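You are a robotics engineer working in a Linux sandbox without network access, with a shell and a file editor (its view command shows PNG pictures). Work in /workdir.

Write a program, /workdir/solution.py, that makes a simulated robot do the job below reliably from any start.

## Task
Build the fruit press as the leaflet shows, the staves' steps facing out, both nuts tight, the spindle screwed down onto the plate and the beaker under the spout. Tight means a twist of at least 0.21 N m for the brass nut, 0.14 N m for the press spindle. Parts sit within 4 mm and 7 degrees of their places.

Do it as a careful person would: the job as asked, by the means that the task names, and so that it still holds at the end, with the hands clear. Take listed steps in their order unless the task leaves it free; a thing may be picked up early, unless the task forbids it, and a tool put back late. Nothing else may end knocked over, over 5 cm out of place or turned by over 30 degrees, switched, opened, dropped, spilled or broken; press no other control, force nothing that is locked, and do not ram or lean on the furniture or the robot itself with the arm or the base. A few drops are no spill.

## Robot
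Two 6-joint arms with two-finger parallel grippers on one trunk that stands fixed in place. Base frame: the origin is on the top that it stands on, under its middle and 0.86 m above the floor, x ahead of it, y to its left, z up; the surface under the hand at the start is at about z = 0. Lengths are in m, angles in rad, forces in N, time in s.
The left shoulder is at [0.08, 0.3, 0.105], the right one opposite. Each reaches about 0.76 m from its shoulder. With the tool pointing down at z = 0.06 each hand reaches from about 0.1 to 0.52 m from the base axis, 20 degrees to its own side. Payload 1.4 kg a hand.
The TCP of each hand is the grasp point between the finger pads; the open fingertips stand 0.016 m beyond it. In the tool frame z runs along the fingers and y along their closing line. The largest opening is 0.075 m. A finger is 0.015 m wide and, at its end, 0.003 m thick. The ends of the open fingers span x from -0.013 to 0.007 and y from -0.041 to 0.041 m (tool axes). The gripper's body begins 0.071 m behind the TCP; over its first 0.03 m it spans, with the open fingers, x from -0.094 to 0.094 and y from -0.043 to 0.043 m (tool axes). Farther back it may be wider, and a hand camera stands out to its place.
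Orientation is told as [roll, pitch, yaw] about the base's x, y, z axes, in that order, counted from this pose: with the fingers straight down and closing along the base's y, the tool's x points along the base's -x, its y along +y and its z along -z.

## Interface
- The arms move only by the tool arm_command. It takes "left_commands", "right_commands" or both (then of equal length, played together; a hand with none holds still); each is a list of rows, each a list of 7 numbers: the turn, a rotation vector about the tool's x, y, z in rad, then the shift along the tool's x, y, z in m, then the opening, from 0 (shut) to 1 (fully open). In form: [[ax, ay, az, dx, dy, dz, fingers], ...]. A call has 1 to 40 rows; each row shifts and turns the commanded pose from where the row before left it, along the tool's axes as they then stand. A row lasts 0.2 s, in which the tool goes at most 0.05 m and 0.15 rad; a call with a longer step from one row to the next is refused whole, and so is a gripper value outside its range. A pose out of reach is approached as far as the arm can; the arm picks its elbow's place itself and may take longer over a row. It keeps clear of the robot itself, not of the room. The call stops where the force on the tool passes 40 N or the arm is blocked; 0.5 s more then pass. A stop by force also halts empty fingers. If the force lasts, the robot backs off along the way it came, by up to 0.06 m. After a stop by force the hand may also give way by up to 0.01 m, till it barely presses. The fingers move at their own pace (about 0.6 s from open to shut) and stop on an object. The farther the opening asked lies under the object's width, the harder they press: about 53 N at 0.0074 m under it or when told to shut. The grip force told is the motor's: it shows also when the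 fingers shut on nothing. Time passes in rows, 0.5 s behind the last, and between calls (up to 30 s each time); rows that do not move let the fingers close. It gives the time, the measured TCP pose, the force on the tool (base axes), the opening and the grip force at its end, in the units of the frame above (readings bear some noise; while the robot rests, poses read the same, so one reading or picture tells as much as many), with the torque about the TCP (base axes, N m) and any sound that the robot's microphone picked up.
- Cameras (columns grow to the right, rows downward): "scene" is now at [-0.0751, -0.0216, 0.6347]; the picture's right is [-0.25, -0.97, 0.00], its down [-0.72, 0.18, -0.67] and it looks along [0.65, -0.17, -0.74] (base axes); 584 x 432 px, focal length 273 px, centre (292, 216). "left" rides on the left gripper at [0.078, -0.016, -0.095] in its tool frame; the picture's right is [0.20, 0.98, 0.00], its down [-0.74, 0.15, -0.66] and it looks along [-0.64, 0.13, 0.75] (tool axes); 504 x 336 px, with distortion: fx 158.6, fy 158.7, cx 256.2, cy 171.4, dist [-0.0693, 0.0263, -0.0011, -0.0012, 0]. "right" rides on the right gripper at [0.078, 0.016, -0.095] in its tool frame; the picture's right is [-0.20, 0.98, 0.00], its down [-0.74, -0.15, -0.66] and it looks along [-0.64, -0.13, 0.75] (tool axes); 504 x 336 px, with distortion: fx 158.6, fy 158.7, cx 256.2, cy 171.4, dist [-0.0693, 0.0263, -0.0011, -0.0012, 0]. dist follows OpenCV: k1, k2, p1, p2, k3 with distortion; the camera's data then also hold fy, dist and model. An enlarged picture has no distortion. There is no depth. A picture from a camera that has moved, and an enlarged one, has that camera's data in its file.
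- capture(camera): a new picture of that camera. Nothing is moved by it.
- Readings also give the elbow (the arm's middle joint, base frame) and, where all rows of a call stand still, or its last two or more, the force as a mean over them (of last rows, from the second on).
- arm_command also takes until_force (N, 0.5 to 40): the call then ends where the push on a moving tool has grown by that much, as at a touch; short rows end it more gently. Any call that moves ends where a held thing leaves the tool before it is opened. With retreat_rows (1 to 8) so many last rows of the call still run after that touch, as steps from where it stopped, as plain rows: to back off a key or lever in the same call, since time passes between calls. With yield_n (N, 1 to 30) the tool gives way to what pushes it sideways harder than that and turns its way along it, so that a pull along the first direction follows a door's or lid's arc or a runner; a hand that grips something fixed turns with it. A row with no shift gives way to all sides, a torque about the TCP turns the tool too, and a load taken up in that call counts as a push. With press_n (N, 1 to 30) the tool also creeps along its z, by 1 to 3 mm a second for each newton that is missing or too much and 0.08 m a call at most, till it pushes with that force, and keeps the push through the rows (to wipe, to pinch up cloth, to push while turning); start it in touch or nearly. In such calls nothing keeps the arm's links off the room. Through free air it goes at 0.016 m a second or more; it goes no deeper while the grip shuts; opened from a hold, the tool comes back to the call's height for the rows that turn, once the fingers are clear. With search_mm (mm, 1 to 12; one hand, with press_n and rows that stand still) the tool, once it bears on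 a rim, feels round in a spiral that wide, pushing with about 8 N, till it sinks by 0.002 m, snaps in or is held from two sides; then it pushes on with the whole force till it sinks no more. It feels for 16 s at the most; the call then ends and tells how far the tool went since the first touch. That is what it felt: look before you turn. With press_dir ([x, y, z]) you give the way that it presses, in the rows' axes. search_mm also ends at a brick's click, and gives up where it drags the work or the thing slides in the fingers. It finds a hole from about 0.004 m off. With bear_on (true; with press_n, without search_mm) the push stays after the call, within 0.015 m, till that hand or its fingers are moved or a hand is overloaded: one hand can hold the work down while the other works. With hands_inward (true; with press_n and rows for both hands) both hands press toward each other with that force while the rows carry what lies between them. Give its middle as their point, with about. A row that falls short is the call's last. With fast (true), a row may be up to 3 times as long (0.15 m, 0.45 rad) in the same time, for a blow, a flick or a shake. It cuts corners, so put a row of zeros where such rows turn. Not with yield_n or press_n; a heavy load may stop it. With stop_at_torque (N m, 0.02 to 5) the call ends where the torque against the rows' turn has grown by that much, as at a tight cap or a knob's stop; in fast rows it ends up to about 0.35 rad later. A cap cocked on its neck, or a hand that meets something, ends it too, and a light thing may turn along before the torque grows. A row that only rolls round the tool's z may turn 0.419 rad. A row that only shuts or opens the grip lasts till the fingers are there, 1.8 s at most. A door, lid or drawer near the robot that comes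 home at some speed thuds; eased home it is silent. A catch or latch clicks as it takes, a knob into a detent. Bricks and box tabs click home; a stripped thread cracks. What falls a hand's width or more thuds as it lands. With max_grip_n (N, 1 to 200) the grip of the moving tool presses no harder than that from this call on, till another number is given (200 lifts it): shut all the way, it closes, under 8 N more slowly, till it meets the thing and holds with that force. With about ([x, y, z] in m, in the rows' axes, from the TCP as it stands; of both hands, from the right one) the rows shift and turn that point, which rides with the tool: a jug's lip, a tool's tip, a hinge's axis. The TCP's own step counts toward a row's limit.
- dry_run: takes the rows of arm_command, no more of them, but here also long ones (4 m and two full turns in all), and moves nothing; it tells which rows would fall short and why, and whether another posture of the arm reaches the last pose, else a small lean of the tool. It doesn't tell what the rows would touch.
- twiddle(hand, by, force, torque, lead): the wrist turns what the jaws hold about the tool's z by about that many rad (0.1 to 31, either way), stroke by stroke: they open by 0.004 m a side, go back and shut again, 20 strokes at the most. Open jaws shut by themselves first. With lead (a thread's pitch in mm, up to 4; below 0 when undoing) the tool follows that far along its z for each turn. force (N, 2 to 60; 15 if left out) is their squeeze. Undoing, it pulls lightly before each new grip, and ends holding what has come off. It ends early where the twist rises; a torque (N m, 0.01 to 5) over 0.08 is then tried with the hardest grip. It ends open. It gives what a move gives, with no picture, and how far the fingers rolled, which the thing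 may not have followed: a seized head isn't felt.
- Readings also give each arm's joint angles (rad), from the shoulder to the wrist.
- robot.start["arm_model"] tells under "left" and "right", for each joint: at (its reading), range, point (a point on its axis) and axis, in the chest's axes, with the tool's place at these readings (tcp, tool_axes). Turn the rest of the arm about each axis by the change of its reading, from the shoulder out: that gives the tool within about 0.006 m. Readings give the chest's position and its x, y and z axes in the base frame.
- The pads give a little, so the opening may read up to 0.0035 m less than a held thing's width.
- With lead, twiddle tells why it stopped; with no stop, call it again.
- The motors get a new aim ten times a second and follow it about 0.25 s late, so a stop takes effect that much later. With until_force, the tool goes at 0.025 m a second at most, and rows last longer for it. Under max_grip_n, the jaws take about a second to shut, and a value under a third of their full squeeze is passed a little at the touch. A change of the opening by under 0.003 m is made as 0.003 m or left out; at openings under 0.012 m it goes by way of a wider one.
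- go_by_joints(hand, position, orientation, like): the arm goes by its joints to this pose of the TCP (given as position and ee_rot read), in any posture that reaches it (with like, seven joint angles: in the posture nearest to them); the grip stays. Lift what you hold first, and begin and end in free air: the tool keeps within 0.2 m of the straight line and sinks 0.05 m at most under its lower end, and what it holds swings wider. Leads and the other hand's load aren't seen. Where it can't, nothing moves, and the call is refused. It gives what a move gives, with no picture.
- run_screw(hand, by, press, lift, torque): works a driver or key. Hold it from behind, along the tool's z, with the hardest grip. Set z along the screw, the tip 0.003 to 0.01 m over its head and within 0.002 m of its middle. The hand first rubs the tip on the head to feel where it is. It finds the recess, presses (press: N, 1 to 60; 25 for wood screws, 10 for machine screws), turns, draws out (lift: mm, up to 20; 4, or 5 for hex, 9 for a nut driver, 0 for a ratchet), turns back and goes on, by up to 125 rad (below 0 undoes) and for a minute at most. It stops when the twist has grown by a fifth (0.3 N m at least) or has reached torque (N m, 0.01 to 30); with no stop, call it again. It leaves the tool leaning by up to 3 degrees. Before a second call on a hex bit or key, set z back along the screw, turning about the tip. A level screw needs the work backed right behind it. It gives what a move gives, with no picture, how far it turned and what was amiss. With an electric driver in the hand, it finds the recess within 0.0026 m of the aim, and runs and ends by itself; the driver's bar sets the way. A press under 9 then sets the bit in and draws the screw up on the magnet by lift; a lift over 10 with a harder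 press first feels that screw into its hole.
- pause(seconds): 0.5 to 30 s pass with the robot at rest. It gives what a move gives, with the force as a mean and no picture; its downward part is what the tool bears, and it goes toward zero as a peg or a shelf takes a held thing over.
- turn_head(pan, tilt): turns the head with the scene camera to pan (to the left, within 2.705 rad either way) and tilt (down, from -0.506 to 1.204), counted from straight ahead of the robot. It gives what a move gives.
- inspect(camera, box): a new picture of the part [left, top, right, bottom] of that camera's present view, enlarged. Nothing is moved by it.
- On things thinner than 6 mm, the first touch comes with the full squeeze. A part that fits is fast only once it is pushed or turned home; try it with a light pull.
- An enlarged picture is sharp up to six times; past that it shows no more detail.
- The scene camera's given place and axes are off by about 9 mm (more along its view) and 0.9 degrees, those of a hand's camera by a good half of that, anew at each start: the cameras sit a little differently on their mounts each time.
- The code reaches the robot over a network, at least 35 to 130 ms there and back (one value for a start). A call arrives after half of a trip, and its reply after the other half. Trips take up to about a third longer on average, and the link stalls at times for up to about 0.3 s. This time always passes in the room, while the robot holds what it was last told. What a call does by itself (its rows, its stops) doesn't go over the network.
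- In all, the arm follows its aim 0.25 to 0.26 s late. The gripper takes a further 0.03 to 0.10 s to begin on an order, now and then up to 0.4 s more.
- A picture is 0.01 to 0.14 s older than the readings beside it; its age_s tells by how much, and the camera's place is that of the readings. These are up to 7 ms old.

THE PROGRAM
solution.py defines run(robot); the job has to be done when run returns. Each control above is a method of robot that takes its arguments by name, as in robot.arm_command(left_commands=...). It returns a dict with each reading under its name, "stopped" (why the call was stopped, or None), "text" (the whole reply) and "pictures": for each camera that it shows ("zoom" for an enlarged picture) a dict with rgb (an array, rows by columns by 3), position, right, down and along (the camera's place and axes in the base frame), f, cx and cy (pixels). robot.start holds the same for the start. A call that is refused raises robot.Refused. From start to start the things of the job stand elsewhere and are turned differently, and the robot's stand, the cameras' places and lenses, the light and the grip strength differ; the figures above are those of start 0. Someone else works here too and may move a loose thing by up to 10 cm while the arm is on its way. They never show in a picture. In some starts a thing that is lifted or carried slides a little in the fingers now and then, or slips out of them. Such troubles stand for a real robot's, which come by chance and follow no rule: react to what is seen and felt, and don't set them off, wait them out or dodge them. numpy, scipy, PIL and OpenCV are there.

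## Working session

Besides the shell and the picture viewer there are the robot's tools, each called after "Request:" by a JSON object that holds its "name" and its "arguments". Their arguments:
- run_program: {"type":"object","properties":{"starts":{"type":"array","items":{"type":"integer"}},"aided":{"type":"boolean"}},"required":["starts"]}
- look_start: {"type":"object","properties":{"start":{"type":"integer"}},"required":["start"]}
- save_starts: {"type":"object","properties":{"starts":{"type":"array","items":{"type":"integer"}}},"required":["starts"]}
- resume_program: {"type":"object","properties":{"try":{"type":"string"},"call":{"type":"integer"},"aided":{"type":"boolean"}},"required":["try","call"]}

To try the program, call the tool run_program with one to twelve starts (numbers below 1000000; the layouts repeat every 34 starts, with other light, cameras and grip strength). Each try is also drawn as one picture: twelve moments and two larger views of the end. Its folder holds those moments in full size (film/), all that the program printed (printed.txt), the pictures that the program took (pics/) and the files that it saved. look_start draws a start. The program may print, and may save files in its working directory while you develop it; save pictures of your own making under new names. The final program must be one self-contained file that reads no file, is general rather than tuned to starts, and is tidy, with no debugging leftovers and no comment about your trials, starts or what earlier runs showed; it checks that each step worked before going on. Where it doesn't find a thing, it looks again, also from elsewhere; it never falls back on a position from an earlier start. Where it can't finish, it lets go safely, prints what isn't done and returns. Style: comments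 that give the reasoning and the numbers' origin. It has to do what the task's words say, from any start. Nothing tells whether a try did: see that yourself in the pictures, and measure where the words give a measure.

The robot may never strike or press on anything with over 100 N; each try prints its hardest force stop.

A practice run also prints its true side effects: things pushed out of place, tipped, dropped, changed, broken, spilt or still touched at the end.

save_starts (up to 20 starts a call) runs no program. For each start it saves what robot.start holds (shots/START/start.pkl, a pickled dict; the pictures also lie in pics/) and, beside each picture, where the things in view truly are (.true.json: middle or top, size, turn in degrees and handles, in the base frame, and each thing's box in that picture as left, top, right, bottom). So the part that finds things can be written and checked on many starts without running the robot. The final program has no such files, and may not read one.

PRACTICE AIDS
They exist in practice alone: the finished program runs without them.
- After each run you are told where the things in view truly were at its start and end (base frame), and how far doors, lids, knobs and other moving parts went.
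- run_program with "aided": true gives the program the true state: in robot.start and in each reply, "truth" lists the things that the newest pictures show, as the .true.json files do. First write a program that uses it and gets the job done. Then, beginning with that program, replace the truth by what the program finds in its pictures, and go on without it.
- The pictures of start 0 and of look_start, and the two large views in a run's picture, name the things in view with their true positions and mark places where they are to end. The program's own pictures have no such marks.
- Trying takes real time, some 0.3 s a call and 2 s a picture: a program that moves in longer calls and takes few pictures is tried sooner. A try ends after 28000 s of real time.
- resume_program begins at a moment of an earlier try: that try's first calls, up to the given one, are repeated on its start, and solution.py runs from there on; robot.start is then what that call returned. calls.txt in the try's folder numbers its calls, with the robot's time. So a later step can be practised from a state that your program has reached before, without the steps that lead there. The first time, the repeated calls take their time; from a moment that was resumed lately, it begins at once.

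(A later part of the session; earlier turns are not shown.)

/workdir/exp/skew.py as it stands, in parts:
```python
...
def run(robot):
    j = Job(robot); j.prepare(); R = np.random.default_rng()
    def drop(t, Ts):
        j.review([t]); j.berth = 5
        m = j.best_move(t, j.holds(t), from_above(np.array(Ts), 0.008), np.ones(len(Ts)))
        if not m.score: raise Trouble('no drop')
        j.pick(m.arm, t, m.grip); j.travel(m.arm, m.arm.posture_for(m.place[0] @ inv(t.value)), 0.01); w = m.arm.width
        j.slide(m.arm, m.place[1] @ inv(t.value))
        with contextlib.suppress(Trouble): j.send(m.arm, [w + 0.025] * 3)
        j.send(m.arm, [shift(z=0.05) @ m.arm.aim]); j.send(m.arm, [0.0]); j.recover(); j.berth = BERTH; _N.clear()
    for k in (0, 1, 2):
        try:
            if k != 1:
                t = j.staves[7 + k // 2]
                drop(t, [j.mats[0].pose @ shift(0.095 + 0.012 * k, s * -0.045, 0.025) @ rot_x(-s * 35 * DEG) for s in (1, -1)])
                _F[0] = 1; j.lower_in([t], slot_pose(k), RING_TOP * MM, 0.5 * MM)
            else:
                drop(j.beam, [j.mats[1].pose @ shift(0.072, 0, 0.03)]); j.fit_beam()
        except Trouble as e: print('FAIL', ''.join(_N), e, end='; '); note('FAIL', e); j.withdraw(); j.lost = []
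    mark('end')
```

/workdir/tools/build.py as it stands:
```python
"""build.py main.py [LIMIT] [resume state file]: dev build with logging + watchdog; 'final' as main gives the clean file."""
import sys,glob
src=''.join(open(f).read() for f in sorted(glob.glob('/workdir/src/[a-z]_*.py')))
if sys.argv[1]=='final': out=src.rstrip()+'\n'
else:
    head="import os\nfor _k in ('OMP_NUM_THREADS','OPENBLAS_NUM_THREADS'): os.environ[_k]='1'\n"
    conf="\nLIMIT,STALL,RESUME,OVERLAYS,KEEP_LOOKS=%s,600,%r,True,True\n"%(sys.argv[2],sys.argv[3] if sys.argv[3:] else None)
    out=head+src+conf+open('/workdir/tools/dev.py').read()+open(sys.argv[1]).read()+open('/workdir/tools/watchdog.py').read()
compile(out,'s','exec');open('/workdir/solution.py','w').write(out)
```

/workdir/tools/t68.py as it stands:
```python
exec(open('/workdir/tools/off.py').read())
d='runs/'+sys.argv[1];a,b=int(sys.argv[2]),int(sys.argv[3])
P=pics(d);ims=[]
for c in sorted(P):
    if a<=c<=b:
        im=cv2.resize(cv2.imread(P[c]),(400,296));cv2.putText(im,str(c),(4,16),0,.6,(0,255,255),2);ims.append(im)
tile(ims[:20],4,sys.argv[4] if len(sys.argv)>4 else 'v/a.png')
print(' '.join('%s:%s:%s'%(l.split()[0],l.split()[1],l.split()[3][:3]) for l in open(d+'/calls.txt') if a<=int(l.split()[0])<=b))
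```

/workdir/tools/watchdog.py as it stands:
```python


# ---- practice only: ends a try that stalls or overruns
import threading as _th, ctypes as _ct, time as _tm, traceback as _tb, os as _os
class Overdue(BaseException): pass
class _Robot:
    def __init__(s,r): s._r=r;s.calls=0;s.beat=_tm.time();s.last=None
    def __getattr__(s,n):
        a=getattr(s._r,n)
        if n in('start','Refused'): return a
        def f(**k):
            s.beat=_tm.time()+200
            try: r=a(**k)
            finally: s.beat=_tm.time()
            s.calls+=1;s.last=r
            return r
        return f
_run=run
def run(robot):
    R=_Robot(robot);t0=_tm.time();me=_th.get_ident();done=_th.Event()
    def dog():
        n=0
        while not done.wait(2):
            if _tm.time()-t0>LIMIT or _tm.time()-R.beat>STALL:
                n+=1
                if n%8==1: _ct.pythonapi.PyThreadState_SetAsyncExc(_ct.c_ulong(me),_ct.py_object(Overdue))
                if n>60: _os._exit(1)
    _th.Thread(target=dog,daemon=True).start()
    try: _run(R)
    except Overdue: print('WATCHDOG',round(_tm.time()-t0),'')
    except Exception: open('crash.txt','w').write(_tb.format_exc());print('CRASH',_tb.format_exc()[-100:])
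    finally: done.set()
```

```bash
cd /workdir && sed -i 's/0, 0.03)\]); j.fit_beam()/0, 0.03)]); j.beam.fell = False; j.fit_beam()/' exp/skew.py && python tools/build.py exp/skew.py 1300
```

```text
(no output)
```

Request:
{"name": "run_program", "arguments": {"starts": [215,223,217,221]}}

```text
start 215: the program ran to its end; ended at 424 s after 489 calls; force stops 0; side effects: none; picture: runs/025_start215/film.png
truly, at the start (base frame, m): press stand middle [0.338, 0.159, 0.11], turned -103.0 degrees; oak stave middle [0.468, 0.515, 0.052], turned -103.0 degrees; oak stave middle [0.456, 0.464, 0.052], turned -103.0 degrees; oak stave middle [0.444, 0.414, 0.052], turned -103.0 degrees; oak stave middle [0.433, 0.363, 0.052], turned -103.0 degrees; oak stave middle [0.421, 0.312, 0.052], turned -103.0 degrees; oak stave middle [0.533, 0.5, 0.052], turned -103.0 degrees; oak stave middle [0.522, 0.449, 0.052], turned -103.0 degrees; oak stave middle [0.51, 0.398, 0.052], turned -103.0 degrees; oak stave middle [0.498, 0.348, 0.052], turned -103.0 degrees; oak stave middle [0.486, 0.297, 0.052], turned -103.0 degrees; steel hoop middle [0.344, 0.478, 0.027], turned -103.0 degrees; mash sieve middle [0.278, -0.075, 0.053], turned -56.0 degrees; press plate middle [0.124, -0.005, 0.024], turned -91.0 degrees; press beam middle [0.386, -0.131, 0.034], turned -103.0 degrees; juice beaker middle [0.218, 0.415, 0.022], turned 109.0 degrees
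truly, at the end (base frame, m): press stand middle [0.338, 0.159, 0.11], turned -103.0 degrees; oak stave middle [0.468, 0.515, 0.052], turned -103.0 degrees; oak stave middle [0.456, 0.464, 0.052], turned -103.0 degrees; oak stave middle [0.444, 0.414, 0.052], turned -103.0 degrees; oak stave middle [0.433, 0.363, 0.052], turned -103.0 degrees; oak stave middle [0.421, 0.312, 0.052], turned -103.0 degrees; oak stave middle [0.533, 0.5, 0.052], turned -103.0 degrees; oak stave middle [0.522, 0.449, 0.052], turned -103.0 degrees; oak stave middle [0.51, 0.398, 0.052], turned -103.0 degrees; oak stave middle [0.498, 0.348, 0.052], turned -103.0 degrees; oak stave middle [0.486, 0.297, 0.052], turned -103.0 degrees; steel hoop middle [0.344, 0.478, 0.027], turned -103.0 degrees; mash sieve middle [0.278, -0.075, 0.053], turned -56.0 degrees; press plate middle [0.124, -0.005, 0.024], turned -91.0 degrees; press beam middle [0.428, -0.142, 0.019], turned -103.0 degrees; juice beaker middle [0.218, 0.415, 0.022], turned 109.0 degrees
FAIL F! no drop; FAIL F!F!F!F!F!F!F!F! no grip takes the beam to its place; FAIL F!F!F!F!F!F!F!F!! no drop;

start 223: the program ran to its end; ended at 889 s after 1039 calls; force stops 0; side effects: none; picture: runs/025_start223/film.png
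truly, at the start (base frame, m): press stand middle [0.356, 0.009, 0.11], turned -83.0 degrees; oak stave middle [0.344, 0.385, 0.052], turned -81.0 degrees; oak stave middle [0.352, 0.334, 0.052], turned -81.0 degrees; oak stave middle [0.36, 0.282, 0.052], turned -81.0 degrees; oak stave middle [0.368, 0.231, 0.052], turned -81.0 degrees; oak stave middle [0.376, 0.18, 0.052], turned -81.0 degrees; oak stave middle [0.41, 0.396, 0.052], turned -81.0 degrees; oak stave middle [0.418, 0.344, 0.052], turned -81.0 degrees; oak stave middle [0.426, 0.293, 0.052], turned -81.0 degrees; oak stave middle [0.434, 0.241, 0.052], turned -81.0 degrees; oak stave middle [0.442, 0.19, 0.052], turned -81.0 degrees; steel hoop middle [0.242, 0.304, 0.027], turned -81.0 degrees; mash sieve middle [0.402, -0.181, 0.053], turned -81.0 degrees; press plate middle [0.292, -0.181, 0.029], turned 86.0 degrees; press beam middle [0.51, -0.245, 0.034], turned -81.0 degrees; juice beaker middle [0.144, 0.202, 0.022], turned 172.0 degrees
truly, at the end (base frame, m): press stand middle [0.356, 0.009, 0.11], turned -83.0 degrees; oak stave middle [0.344, 0.385, 0.052], turned -81.0 degrees; oak stave middle [0.352, 0.334, 0.052], turned -81.0 degrees; oak stave middle [0.36, 0.282, 0.052], turned -81.0 degrees; oak stave middle [0.368, 0.231, 0.052], turned -81.0 degrees; oak stave middle [0.376, 0.18, 0.052], turned -81.0 degrees; oak stave middle [0.41, 0.396, 0.052], turned -81.0 degrees; oak stave middle [0.418, 0.344, 0.052], turned -81.0 degrees; oak stave middle [0.348, 0.008, 0.115], turned -85.0 degrees; oak stave middle [0.434, 0.241, 0.052], turned -81.0 degrees; oak stave middle [0.442, 0.19, 0.052], turned -81.0 degrees; steel hoop middle [0.242, 0.304, 0.027], turned -81.0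 degrees; mash sieve middle [0.408, -0.184, 0.053], turned -79.0 degrees; press plate middle [0.269, -0.177, 0.029], turned 87.0 degrees; press beam middle [0.398, 0.014, 0.197], turned 97.0 degrees; juice beaker middle [0.144, 0.202, 0.022], turned 172.0 degrees
Fb5,(w8 s8>-2)D5 beF!Fb4,!F!Fb3,!F!F!F13 FAIL F!Fb4,P!F!Fb3,P!FP!FP!FP.............! no drop;

start 217: the program ran to its end; ended at 430 s after 499 calls; force stops 0; side effects: none; picture: runs/025_start217/film.png
truly, at the start (base frame, m): press stand middle [0.354, -0.048, 0.11], turned -79.0 degrees; oak stave middle [0.328, 0.33, 0.052], turned -79.0 degrees; oak stave middle [0.337, 0.279, 0.052], turned -79.0 degrees; oak stave middle [0.347, 0.228, 0.052], turned -79.0 degrees; oak stave middle [0.357, 0.177, 0.052], turned -79.0 degrees; oak stave middle [0.367, 0.126, 0.052], turned -79.0 degrees; oak stave middle [0.393, 0.343, 0.052], turned -79.0 degrees; oak stave middle [0.403, 0.292, 0.052], turned -79.0 degrees; oak stave middle [0.413, 0.241, 0.052], turned -79.0 degrees; oak stave middle [0.423, 0.19, 0.052], turned -79.0 degrees; oak stave middle [0.433, 0.139, 0.052], turned -79.0 degrees; steel hoop middle [0.229, 0.246, 0.027], turned -79.0 degrees; mash sieve middle [0.405, -0.233, 0.053], turned -79.0 degrees; press plate middle [0.266, -0.261, 0.029], turned 47.0 degrees; press beam middle [0.516, -0.294, 0.034], turned -79.0 degrees; juice beaker middle [0.147, 0.118, 0.022], turned -94.0 degrees
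truly, at the end (base frame, m): press stand middle [0.354, -0.048, 0.11], turned -79.0 degrees; oak stave middle [0.328, 0.33, 0.052], turned -79.0 degrees; oak stave middle [0.337, 0.279, 0.052], turned -79.0 degrees; oak stave middle [0.347, 0.228, 0.052], turned -79.0 degrees; oak stave middle [0.357, 0.177, 0.052], turned -79.0 degrees; oak stave middle [0.367, 0.126, 0.052], turned -79.0 degrees; oak stave middle [0.393, 0.343, 0.052], turned -79.0 degrees; oak stave middle [0.403, 0.292, 0.052], turned -79.0 degrees; oak stave middle [0.413, 0.241, 0.052], turned -79.0 degrees; oak stave middle [0.423, 0.19, 0.052], turned -79.0 degrees; oak stave middle [0.433, 0.139, 0.052], turned -79.0 degrees; steel hoop middle [0.229, 0.246, 0.027], turned -79.0 degrees; mash sieve middle [0.405, -0.233, 0.053], turned -79.0 degrees; press plate middle [0.266, -0.261, 0.029], turned 47.0 degrees; press beam middle [0.395, -0.039, 0.203], turned -79.0 degrees; juice beaker middle [0.147, 0.118, 0.022], turned -94.0 degrees
FAIL F! no drop; beFb5,(w17 s14!F5 FAIL Fb5,(w17 s14P!FP.....! no drop;

start 221: the program ran to its end; ended at 701 s after 940 calls; force stops 0; side effects: none; picture: runs/025_start221/film.png
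truly, at the start (base frame, m): press stand middle [0.359, 0.121, 0.11], turned -100.0 degrees; oak stave middle [0.451, 0.484, 0.052], turned -99.0 degrees; oak stave middle [0.444, 0.433, 0.052], turned -99.0 degrees; oak stave middle [0.436, 0.381, 0.052], turned -99.0 degrees; oak stave middle [0.428, 0.33, 0.052], turned -99.0 degrees; oak stave middle [0.421, 0.278, 0.052], turned -99.0 degrees; oak stave middle [0.518, 0.474, 0.052], turned -99.0 degrees; oak stave middle [0.51, 0.423, 0.052], turned -99.0 degrees; oak stave middle [0.502, 0.371, 0.052], turned -99.0 degrees; oak stave middle [0.495, 0.32, 0.052], turned -99.0 degrees; oak stave middle [0.487, 0.268, 0.052], turned -99.0 degrees; steel hoop middle [0.33, 0.437, 0.027], turned -99.0 degrees; mash sieve middle [0.337, -0.073, 0.053], turned -99.0 degrees; press plate middle [0.147, -0.047, 0.023], turned 49.0 degrees; press beam middle [0.421, -0.167, 0.034], turned -99.0 degrees; juice beaker middle [0.177, 0.278, 0.022], turned -164.0 degrees
truly, at the end (base frame, m): press stand middle [0.359, 0.121, 0.11], turned -100.0 degrees; oak stave middle [0.451, 0.484, 0.052], turned -99.0 degrees; oak stave middle [0.444, 0.433, 0.052], turned -99.0 degrees; oak stave middle [0.436, 0.381, 0.052], turned -99.0 degrees; oak stave middle [0.428, 0.33, 0.052], turned -99.0 degrees; oak stave middle [0.421, 0.278, 0.052], turned -99.0 degrees; oak stave middle [0.518, 0.474, 0.052], turned -99.0 degrees; oak stave middle [0.51, 0.423, 0.052], turned -99.0 degrees; oak stave middle [0.502, 0.371, 0.052], turned -99.0 degrees; oak stave middle [0.627, 0.35, 0.008], turned -159.0 degrees; oak stave middle [0.487, 0.268, 0.052], turned -99.0 degrees; steel hoop middle [0.33, 0.437, 0.027], turned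 -99.0 degrees; mash sieve middle [0.337, -0.073, 0.053], turned -99.0 degrees; press plate middle [0.146, -0.047, 0.023], turned 49.0 degrees; press beam middle [0.402, 0.113, 0.203], turned -100.0 degrees; juice beaker middle [0.177, 0.278, 0.022], turned -164.0 degrees
FAIL F! no drop; beFb5,b11,D5 FAIL F!F!F!F!F!F!F!F! no grip takes the stave to its place;
```

```bash
cd /workdir; for k in 223 217 221 215; do echo "== $k"; grep -E "PLAN|TROUBLE|LIES|SEAT|FAIL|SEARCH|search" runs/025_start$k/log.txt | awk '$1>190' | cut -c1-190 | head -$([ $k = 223 ] && echo 70 || echo 22); done
```

```text
== 223
246 252/267/57 SEARCH stave 20 0.67 [444.  358.   23.9] lean 109
250 266/275/59 SEARCH stave 2 0.36 [456.2 358.8  22.8] lean 90
254 275/283/61 SEARCH stave 2 0.51 [497.5 275.1  11.6] lean 90
258 280/288/63 SEARCH stave 2 0.71 [496.9 274.1  12.5] lean 90
404 287/326/76 PLAN 5 stave 7 left score 0.07 spot [ 346.9 -243.5   12. ] w 9 tilt 63 [ 3.  -3.6 69.3]
404 287/326/76 LIES [[1.0, -0.0, -0.017, 0.1], [0.017, 0.003, 1.0, -0.038], [-0.0, -1.0, 0.003, 0.013]]
423 333/344/79 PLAN 25 stave 7 left score 0.53 spot [278.7 -66.7  18. ] w 7 tilt 65 [  3.3 -13.5  71.1]
443 360/371/81 PLAN 25 stave 7 right score 0.75 home w 9 tilt 40 [ 3.  0. 73.]
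458 375/381/81 PLAN 25 stave 7 right score 0.93 home w 8 tilt 40 [ 3.3  0.3 71.5]
498 412/424/85 SEAT stave [-0.2 -0.1 -0.1  0.3  0.  -0.2]
598 452/472/95 SEARCH beam 20 0.50 [ 538.9 -228.5   25.4] lean 102
602 466/479/96 SEARCH beam 2 0.56 [ 550.5 -215.4    8.2] lean 33
605 472/485/99 TROUBLE no grip takes the beam to its place
614 486/495/99 SEARCH beam 2 0.60 [ 551.1 -216.6    7.8] lean 33
618 492/503/103 PLAN 4 beam 13 right score 0.06 home w 24 tilt 52 [ 3.7 -0.  24.7]
634 509/518/103 TROUBLE the fingers missed the beam
645 522/531/104 SEARCH beam 2 0.61 [ 549.7 -217.1    8.4] lean 35
648 528/537/107 TROUBLE no grip takes the beam to its place
657 541/546/108 SEARCH beam 2 0.63 [ 551.3 -220.1    7.3] lean 35
661 546/555/112 PLAN 3 beam 13 right score 0.02 home w 24 tilt 55 [ 2.3 -0.  24.7]
677 564/570/112 TROUBLE the fingers missed the beam
689 582/591/113 SEARCH beam 2 0.29 [ 550.2 -220.3    8.6] lean 35
709 582/609/122 SEARCH beam 20 0.32 [ 550.2 -220.3    8.6] lean 35
715 597/621/124 SEARCH beam 4 0.23 [ 550.2 -220.3    8.6] lean 35
719 601/626/125 SEARCH beam 2 0.19 [ 550.2 -220.3    8.6] lean 35
725 606/632/127 SEARCH beam 4 0.31 [ 550.2 -220.3    8.6] lean 35
731 612/640/129 SEARCH beam 4 0.69 [ 348.5 -176.5   14.3] lean 2
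735 618/645/129 SEARCH beam 2 0.77 [ 348.1 -176.7   16. ] lean 2
738 624/648/130 PLAN 25 beam 13 right score 0.36 home w 24 tilt 45 [ 0.  -0.  26.5]
751 635/659/130 PLAN 25 beam 13 right score 0.96 home w 24 tilt 45 [-1.6 -0.6 27.4]
754 641/667/132 TROUBLE the right arm was stopped: stopped in row 7 (right hand): the held thing left the tool; the commanded pose is now the measured one
782 648/700/152 SEARCH beam 20 0.40 [374.3 -18.   91.1] lean 0
786 675/715/154 SEARCH beam 2 0.40 [373.7 -30.5  91.7] lean 1
790 680/720/157 SEARCH beam 2 0.60 [372.7 -45.2  90.5] lean 2
794 686/726/160 SEARCH beam 2 0.45 [373.4 -53.4  91.9] lean 1
797 693/730/160 PLAN 25 beam 13 right score 0.59 home w 28 tilt 60 [ -0. -28.   9.]
807 703/742/161 TROUBLE the beam is not where it should be
819 718/757/164 SEARCH beam 2 0.29 [372.4 -52.9  93.5] lean 1
839 718/785/183 SEARCH beam 20 0.68 [ 316.  -113.7   18.8] lean 5
843 744/797/184 SEARCH beam 2 0.70 [ 313.2 -113.1   23.3] lean 6
846 751/801/184 PLAN 25 beam 13 left score 0.81 home w 28 tilt 50 [0. 0. 9.]
862 769/818/185 PLAN 25 beam 13 left score 0.94 home w 28 tilt 50 [-0.2  1.2  6.4]
981 872/1017/193 SEAT beam [ 0.4 -0.  -0.3 -0.7  0.   0.1]
1035 877/1026/193 TROUBLE no drop
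1035 877/1026/193 FAIL no drop
== 217
204 239/247/53 TROUBLE no drop
204 239/247/53 FAIL no drop
297 281/297/62 SEARCH beam 12 0.49 [ 554.7 -288.9   -1.3] lean 3
301 294/305/63 SEARCH beam 2 0.41 [ 551.2 -276.2   16.6] lean 95
307 298/309/64 SEARCH beam 4 0.66 [ 560.4 -365.9   29.2] lean 107
311 301/313/65 SEARCH beam 2 0.33 [ 560.4 -365.9   29.2] lean 107
317 305/317/66 SEARCH beam 4 0.77 [ 576.4 -296.    26.9] lean 110
321 309/321/67 SEARCH beam 2 0.56 [ 550.  -287.4   18.8] lean 102
325 318/329/70 PLAN 5 beam 13 right score 0.01 home w 18 tilt 90 [ -3.1 -30.    8.9]
325 318/329/70 LIES [[-0.203, 0.0, 0.979, 0.067], [-0.0, 1.0, -0.0, -0.544], [-0.979, -0.0, -0.203, 0.018]]
341 340/348/71 TROUBLE the fingers missed the beam
353 355/361/72 SEARCH beam 2 0.80 [ 566.2 -286.4   -0.1] lean 1
360 364/368/73 SEARCH spindle 2 0.54 [ 465.5 -259.5   16.8] lean 75
363 372/373/73 PLAN 25 beam 13 right score 0.32 home w 24 tilt 45 [ 0.   0.  26.5]
375 381/382/73 PLAN 25 beam 13 right score 0.98 home w 24 tilt 46 [ 0.8  0.3 27.5]
415 411/416/77 SEAT beam [ 0.4 -0.   0.2 -0.   0.3 -0. ]
497 425/429/78 TROUBLE no drop
497 425/429/78 FAIL no drop
== 221
323 271/283/54 SEARCH spindle 2 0.44 [ 383.3 -201.7   14.7] lean 74
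338 277/301/61 SEARCH beam 12 0.47 [ 456.8 -167.9   15.3] lean 94
342 291/310/62 SEARCH beam 2 0.37 [ 456.2 -168.4   15.5] lean 96
350 295/316/64 SEARCH beam 6 0.59 [ 459.4 -167.    13.1] lean 86
354 300/320/65 SEARCH beam 2 0.74 [ 459.4 -168.7    7.8] lean 33
371 305/330/68 PLAN 5 beam 13 right score 0.07 spot [ 307.3 -178.2   12. ] w 24 tilt 56 [ 0.6 -0.  24.9]
388 323/345/69 PLAN 11 beam 13 right score 0.19 spot [ 260.6 -138.6   12. ] w 23 tilt 56 [ 0.4 -0.1 27.2]
404 340/367/72 PLAN 25 beam 13 left score 0.29 home w 24 tilt 45 [ 0.   0.  26.5]
419 359/380/73 PLAN 25 beam 13 left score 0.93 home w 24 tilt 45 [-0.4  1.1 27.7]
454 389/415/77 SEAT beam [  0.9   0.1 179.9   0.6   0.4  -0.1]
552 430/464/86 SEARCH stave 20 0.53 [407.3  55.8 207.3] lean 12
556 445/473/88 SEARCH stave 2 0.25 [407.3  55.8 207.3] lean 12
560 451/479/90 SEARCH stave 2 0.56 [634.4 322.8   3.8] lean 85
564 456/484/92 SEARCH stave 2 0.82 [605.1 393.5   7.1] lean 90
596 464/500/98 TROUBLE no grip takes the stave to its place
605 484/510/100 SEARCH stave 2 0.62 [603.9 392.8   8.4] lean 90
642 495/530/106 TROUBLE no grip takes the stave to its place
651 518/541/109 SEARCH stave 2 0.53 [603.7 392.7   8.6] lean 90
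696 529/562/115 TROUBLE no grip takes the stave to its place
705 552/572/118 SEARCH stave 2 0.53 [608.  394.9   5. ] lean 90
724 560/586/123 TROUBLE no grip takes the stave to its place
733 578/596/125 SEARCH stave 2 0.54 [604.2 393.    8.3] lean 90
== 215
193 200/232/51 TROUBLE no drop
193 200/232/51 FAIL no drop
342 241/286/62 SEARCH beam 16 0.84 [ 418.1 -141.     9.4] lean 37
346 255/296/63 SEARCH beam 2 0.72 [ 418.4 -141.1    9.1] lean 37
349 260/305/68 TROUBLE no grip takes the beam to its place
358 274/316/69 SEARCH beam 2 0.73 [ 418.4 -141.1    9.1] lean 37
361 281/325/74 TROUBLE no grip takes the beam to its place
370 297/336/75 SEARCH beam 2 0.77 [ 418.3 -141.1    9.2] lean 37
373 302/344/80 TROUBLE no grip takes the beam to its place
382 317/354/81 SEARCH beam 2 0.72 [ 418.5 -141.1    9. ] lean 37
385 323/363/85 TROUBLE no grip takes the beam to its place
394 338/373/86 SEARCH beam 2 0.73 [ 418.3 -141.1    9.2] lean 37
397 345/382/91 TROUBLE no grip takes the beam to its place
406 360/393/92 SEARCH beam 2 0.74 [ 418.4 -141.1    9.2] lean 37
409 366/402/97 TROUBLE no grip takes the beam to its place
418 382/412/98 SEARCH beam 2 0.75 [ 418.6 -141.2    9.1] lean 37
421 388/421/104 TROUBLE no grip takes the beam to its place
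430 402/432/105 SEARCH beam 2 0.72 [ 418.5 -141.1    9.2] lean 37
433 407/440/110 TROUBLE no grip takes the beam to its place
433 407/440/110 FAIL no grip takes the beam to its place
487 418/451/111 TROUBLE no drop
487 418/451/111 FAIL no drop
```

```bash
cd /workdir && grep -n "skew" src/*.py | cut -c1-150 && sed -n 1,20p src/f_bench.py && grep -n "def paint" -A16 src/d_view.py && grep -n "def brass" -A18 src/d_view.py && python tools/t68.py 025_start223 840 870 v/a.png >/dev/null
```

```text
src/i_plan.py:4:# the angle by which the open pads come in askew to the part's faces.
src/i_plan.py:6:Grip = collections.namedtuple("Grip", "tool width liking skew", defaults=[0.0])
src/i_plan.py:57:    """The grip before the fingers shut. Askew, some 15 mm of pad and part take up more of the opening."""
src/i_plan.py:58:    if not grip.skew:
src/i_plan.py:60:    return Grip(grip.tool @ PINCH @ rot_x(grip.skew) @ inv(PINCH), grip.width + 15 * MM * abs(grip.skew), grip.liking)
src/i_plan.py:75:        A fallen stave or beam can roll to meet the pads, so the hand may come askew, which gains it
src/i_plan.py:82:            skews = rng.choice([-20, -14, -8, 8, 14, 20], len(table)) * DEG
src/i_plan.py:83:            table += [Grip(tool @ shift(z=0.4 * width * abs(skew)), width, liking / (1 + 5 * abs(skew)), skew)
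src/i_plan.py:84:                      for (tool, width, liking, _), skew in zip(table, skews)]
src/j_hands.py:28:        # The pads centre and square the part; along them it stays where it was. Friction may keep any share of a skew.
src/j_hands.py:30:        thing.put(arm, nudged(PINCH, slip) @ rot_x(-grip.skew / 2) @ inv(grip.tool @ PINCH), spread(0.8, 0.4))
src/j_hands.py:31:        thing.loosen(grip.skew / DEG * spread((0.4, 0, 0), (0, 0, 0.06)), pinch[:3, :3], pinch[:3, 3])
# ---------------------------------------------------------------- finding the things

# The ways in which a part can rest: which of its directions points down, and after how many
# degrees about the upright it looks the same again (0: always). The spindle leans on knob and tip.
UPRIGHT = (0, 0, -1)
RESTS = {"stave": [(UPRIGHT, 360), ((1, 0, 0), 360), ((-1, 0, 0), 360), ((0, 1, 0), 360), ((0, -1, 0), 360)],
         "hoop": [(UPRIGHT, 180)],
         "sieve": [(UPRIGHT, 0), ((1, 0, 0), 360)],
         "plate": [(UPRIGHT, 0), ((0.67, 0, 0.74), 360)],
         "beam": [(UPRIGHT, 180), ((1, 0, 0), 360)],
         "nut": [(UPRIGHT, 0), ((1, 0, 0), 360), ((0, 0, 1), 0)],
         "spindle": [((*polar(0.968, roll), -0.25), 360) for roll in (0, 30)] + [((0, 0, 1), 60)],
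         "beaker": [(UPRIGHT, 0), ((1, 0, 0), 360)]}
# A nut may also stand propped against a mat's edge, and a beam that has left its ledges may have tipped.
USUAL_RESTS = {"nut": [*RESTS["nut"][:2], ((1, 0, -0.9), 360)], "spindle": RESTS["spindle"], "beam": RESTS["beam"]}
# An outline that lies on its thing has an edge under 0.5 to 0.9 of its length, a misplaced one under 0.3.
SEEN, WELL_SEEN = 0.35, 0.58
# Clutter is easily taken for the outlines of these, so they have to show a further sign.
SIGNS = {"nut": View.brass, "spindle": View.thread, "stave": View.wood, "beam": View.paint}
LEANS = np.array([(0, 0)] + [polar(np.tan(a * DEG), d) for a in (4, 8, 12, 16, 21, 27) for d in range(0, 360, 20)])
106:    def paint(self, poses):
107-        """From 0 to 1, along how much of a beam at each pose its green shows, on the face that shows it best:
108-        the others may mirror a lamp. The paint's excess of green is 0.3 to 0.9, that of mats and wood 0.1."""
109-        faces = MM * np.array([(x, y, z) for x, z in ((-13, 7), (13, 7), (0, 1), (0, 17))
110-                               for y in (-102, -75, -50, -25, 25, 50, 75, 102)])
111-        colours = sample(self.smooth, self.pixels(faces @ poses[:, :3, :3].swapaxes(1, 2) + poses[:, None, :3, 3]))
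112-        r, g, b = np.moveaxis(np.log(colours + 8), 2, 0)
113-        return ((2 * g - r - b > 0.25) & (g > r)).reshape(len(poses), 4, -1).mean(2).max(1)
114-
115-    def thread(self, poses):
116-        """From 0 to 1, how clearly stripes of the spindle's pitch run along its shaft at each pose, with
117-        a dark knob at their end. Two lines are read, since the pixels of a straight edge can stripe one."""
118-        if "grey" not in self.maps:
119-            self.maps["grey"] = np.log(self.rgb.mean(2, np.float32) + 15)
120-        grey = self.maps["grey"]
121-        knob = poses[:, :3] @ np.array([(*polar(17 * MM, 45 * k), (76, 88)[k % 2] * MM, 1) for k in range(8)]).T
122-        ground = np.sort(self.round_about(grey, knob.mean(2), 36 * MM))[:, 8:9]
87:    def brass(self, poses):
88-        """From 0 to 1, how clearly a patch of brass as large as a nut lies at each pose. Wood and mats
89-        fill most of any picture, and both lack the brass's excess of green over the mean of red and blue.
90-        Where it mirrors a lamp, it is a yellowish white instead."""
91-        if "brass" not in self.maps:
92-            r, g, b = np.moveaxis(np.log(cv2.GaussianBlur(np.float32(self.rgb), (0, 0), 1.2) + 8), 2, 0)
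93-            excess = 2 * g - r - b
94-            self.maps["brass"] = np.dstack([np.clip((excess - np.median(excess) - 0.1) / 0.3, 0, 1) * (r > g - 0.15),
95-                                            (np.minimum(r, g) > np.log(223)) & (g > b + 0.05)])
96-        inner, outer = (self.round_about(self.maps["brass"], poses[:, :3] @ (0, 0, 8 * MM, 1), radius).mean(1)
97-                        for radius in (8 * MM, 21 * MM))
98-        return np.clip(2 * inner - 3 * outer, 0, 1).max(1)
99-
100-    def wood(self, poses):
101-        """From 0 to 1, how much of a stave at each pose is redder than blue, unlike the mats and the ring."""
102-        line = poses[:, None, :3, 3] + poses[:, None, :3, 2] * np.linspace(4, 58, 6)[:, None] * MM
103-        colours = sample(self.smooth, self.pixels(line))
104-        return (colours[..., 0] > 1.1 * colours[..., 2]).mean(1) ** 2
105-
```

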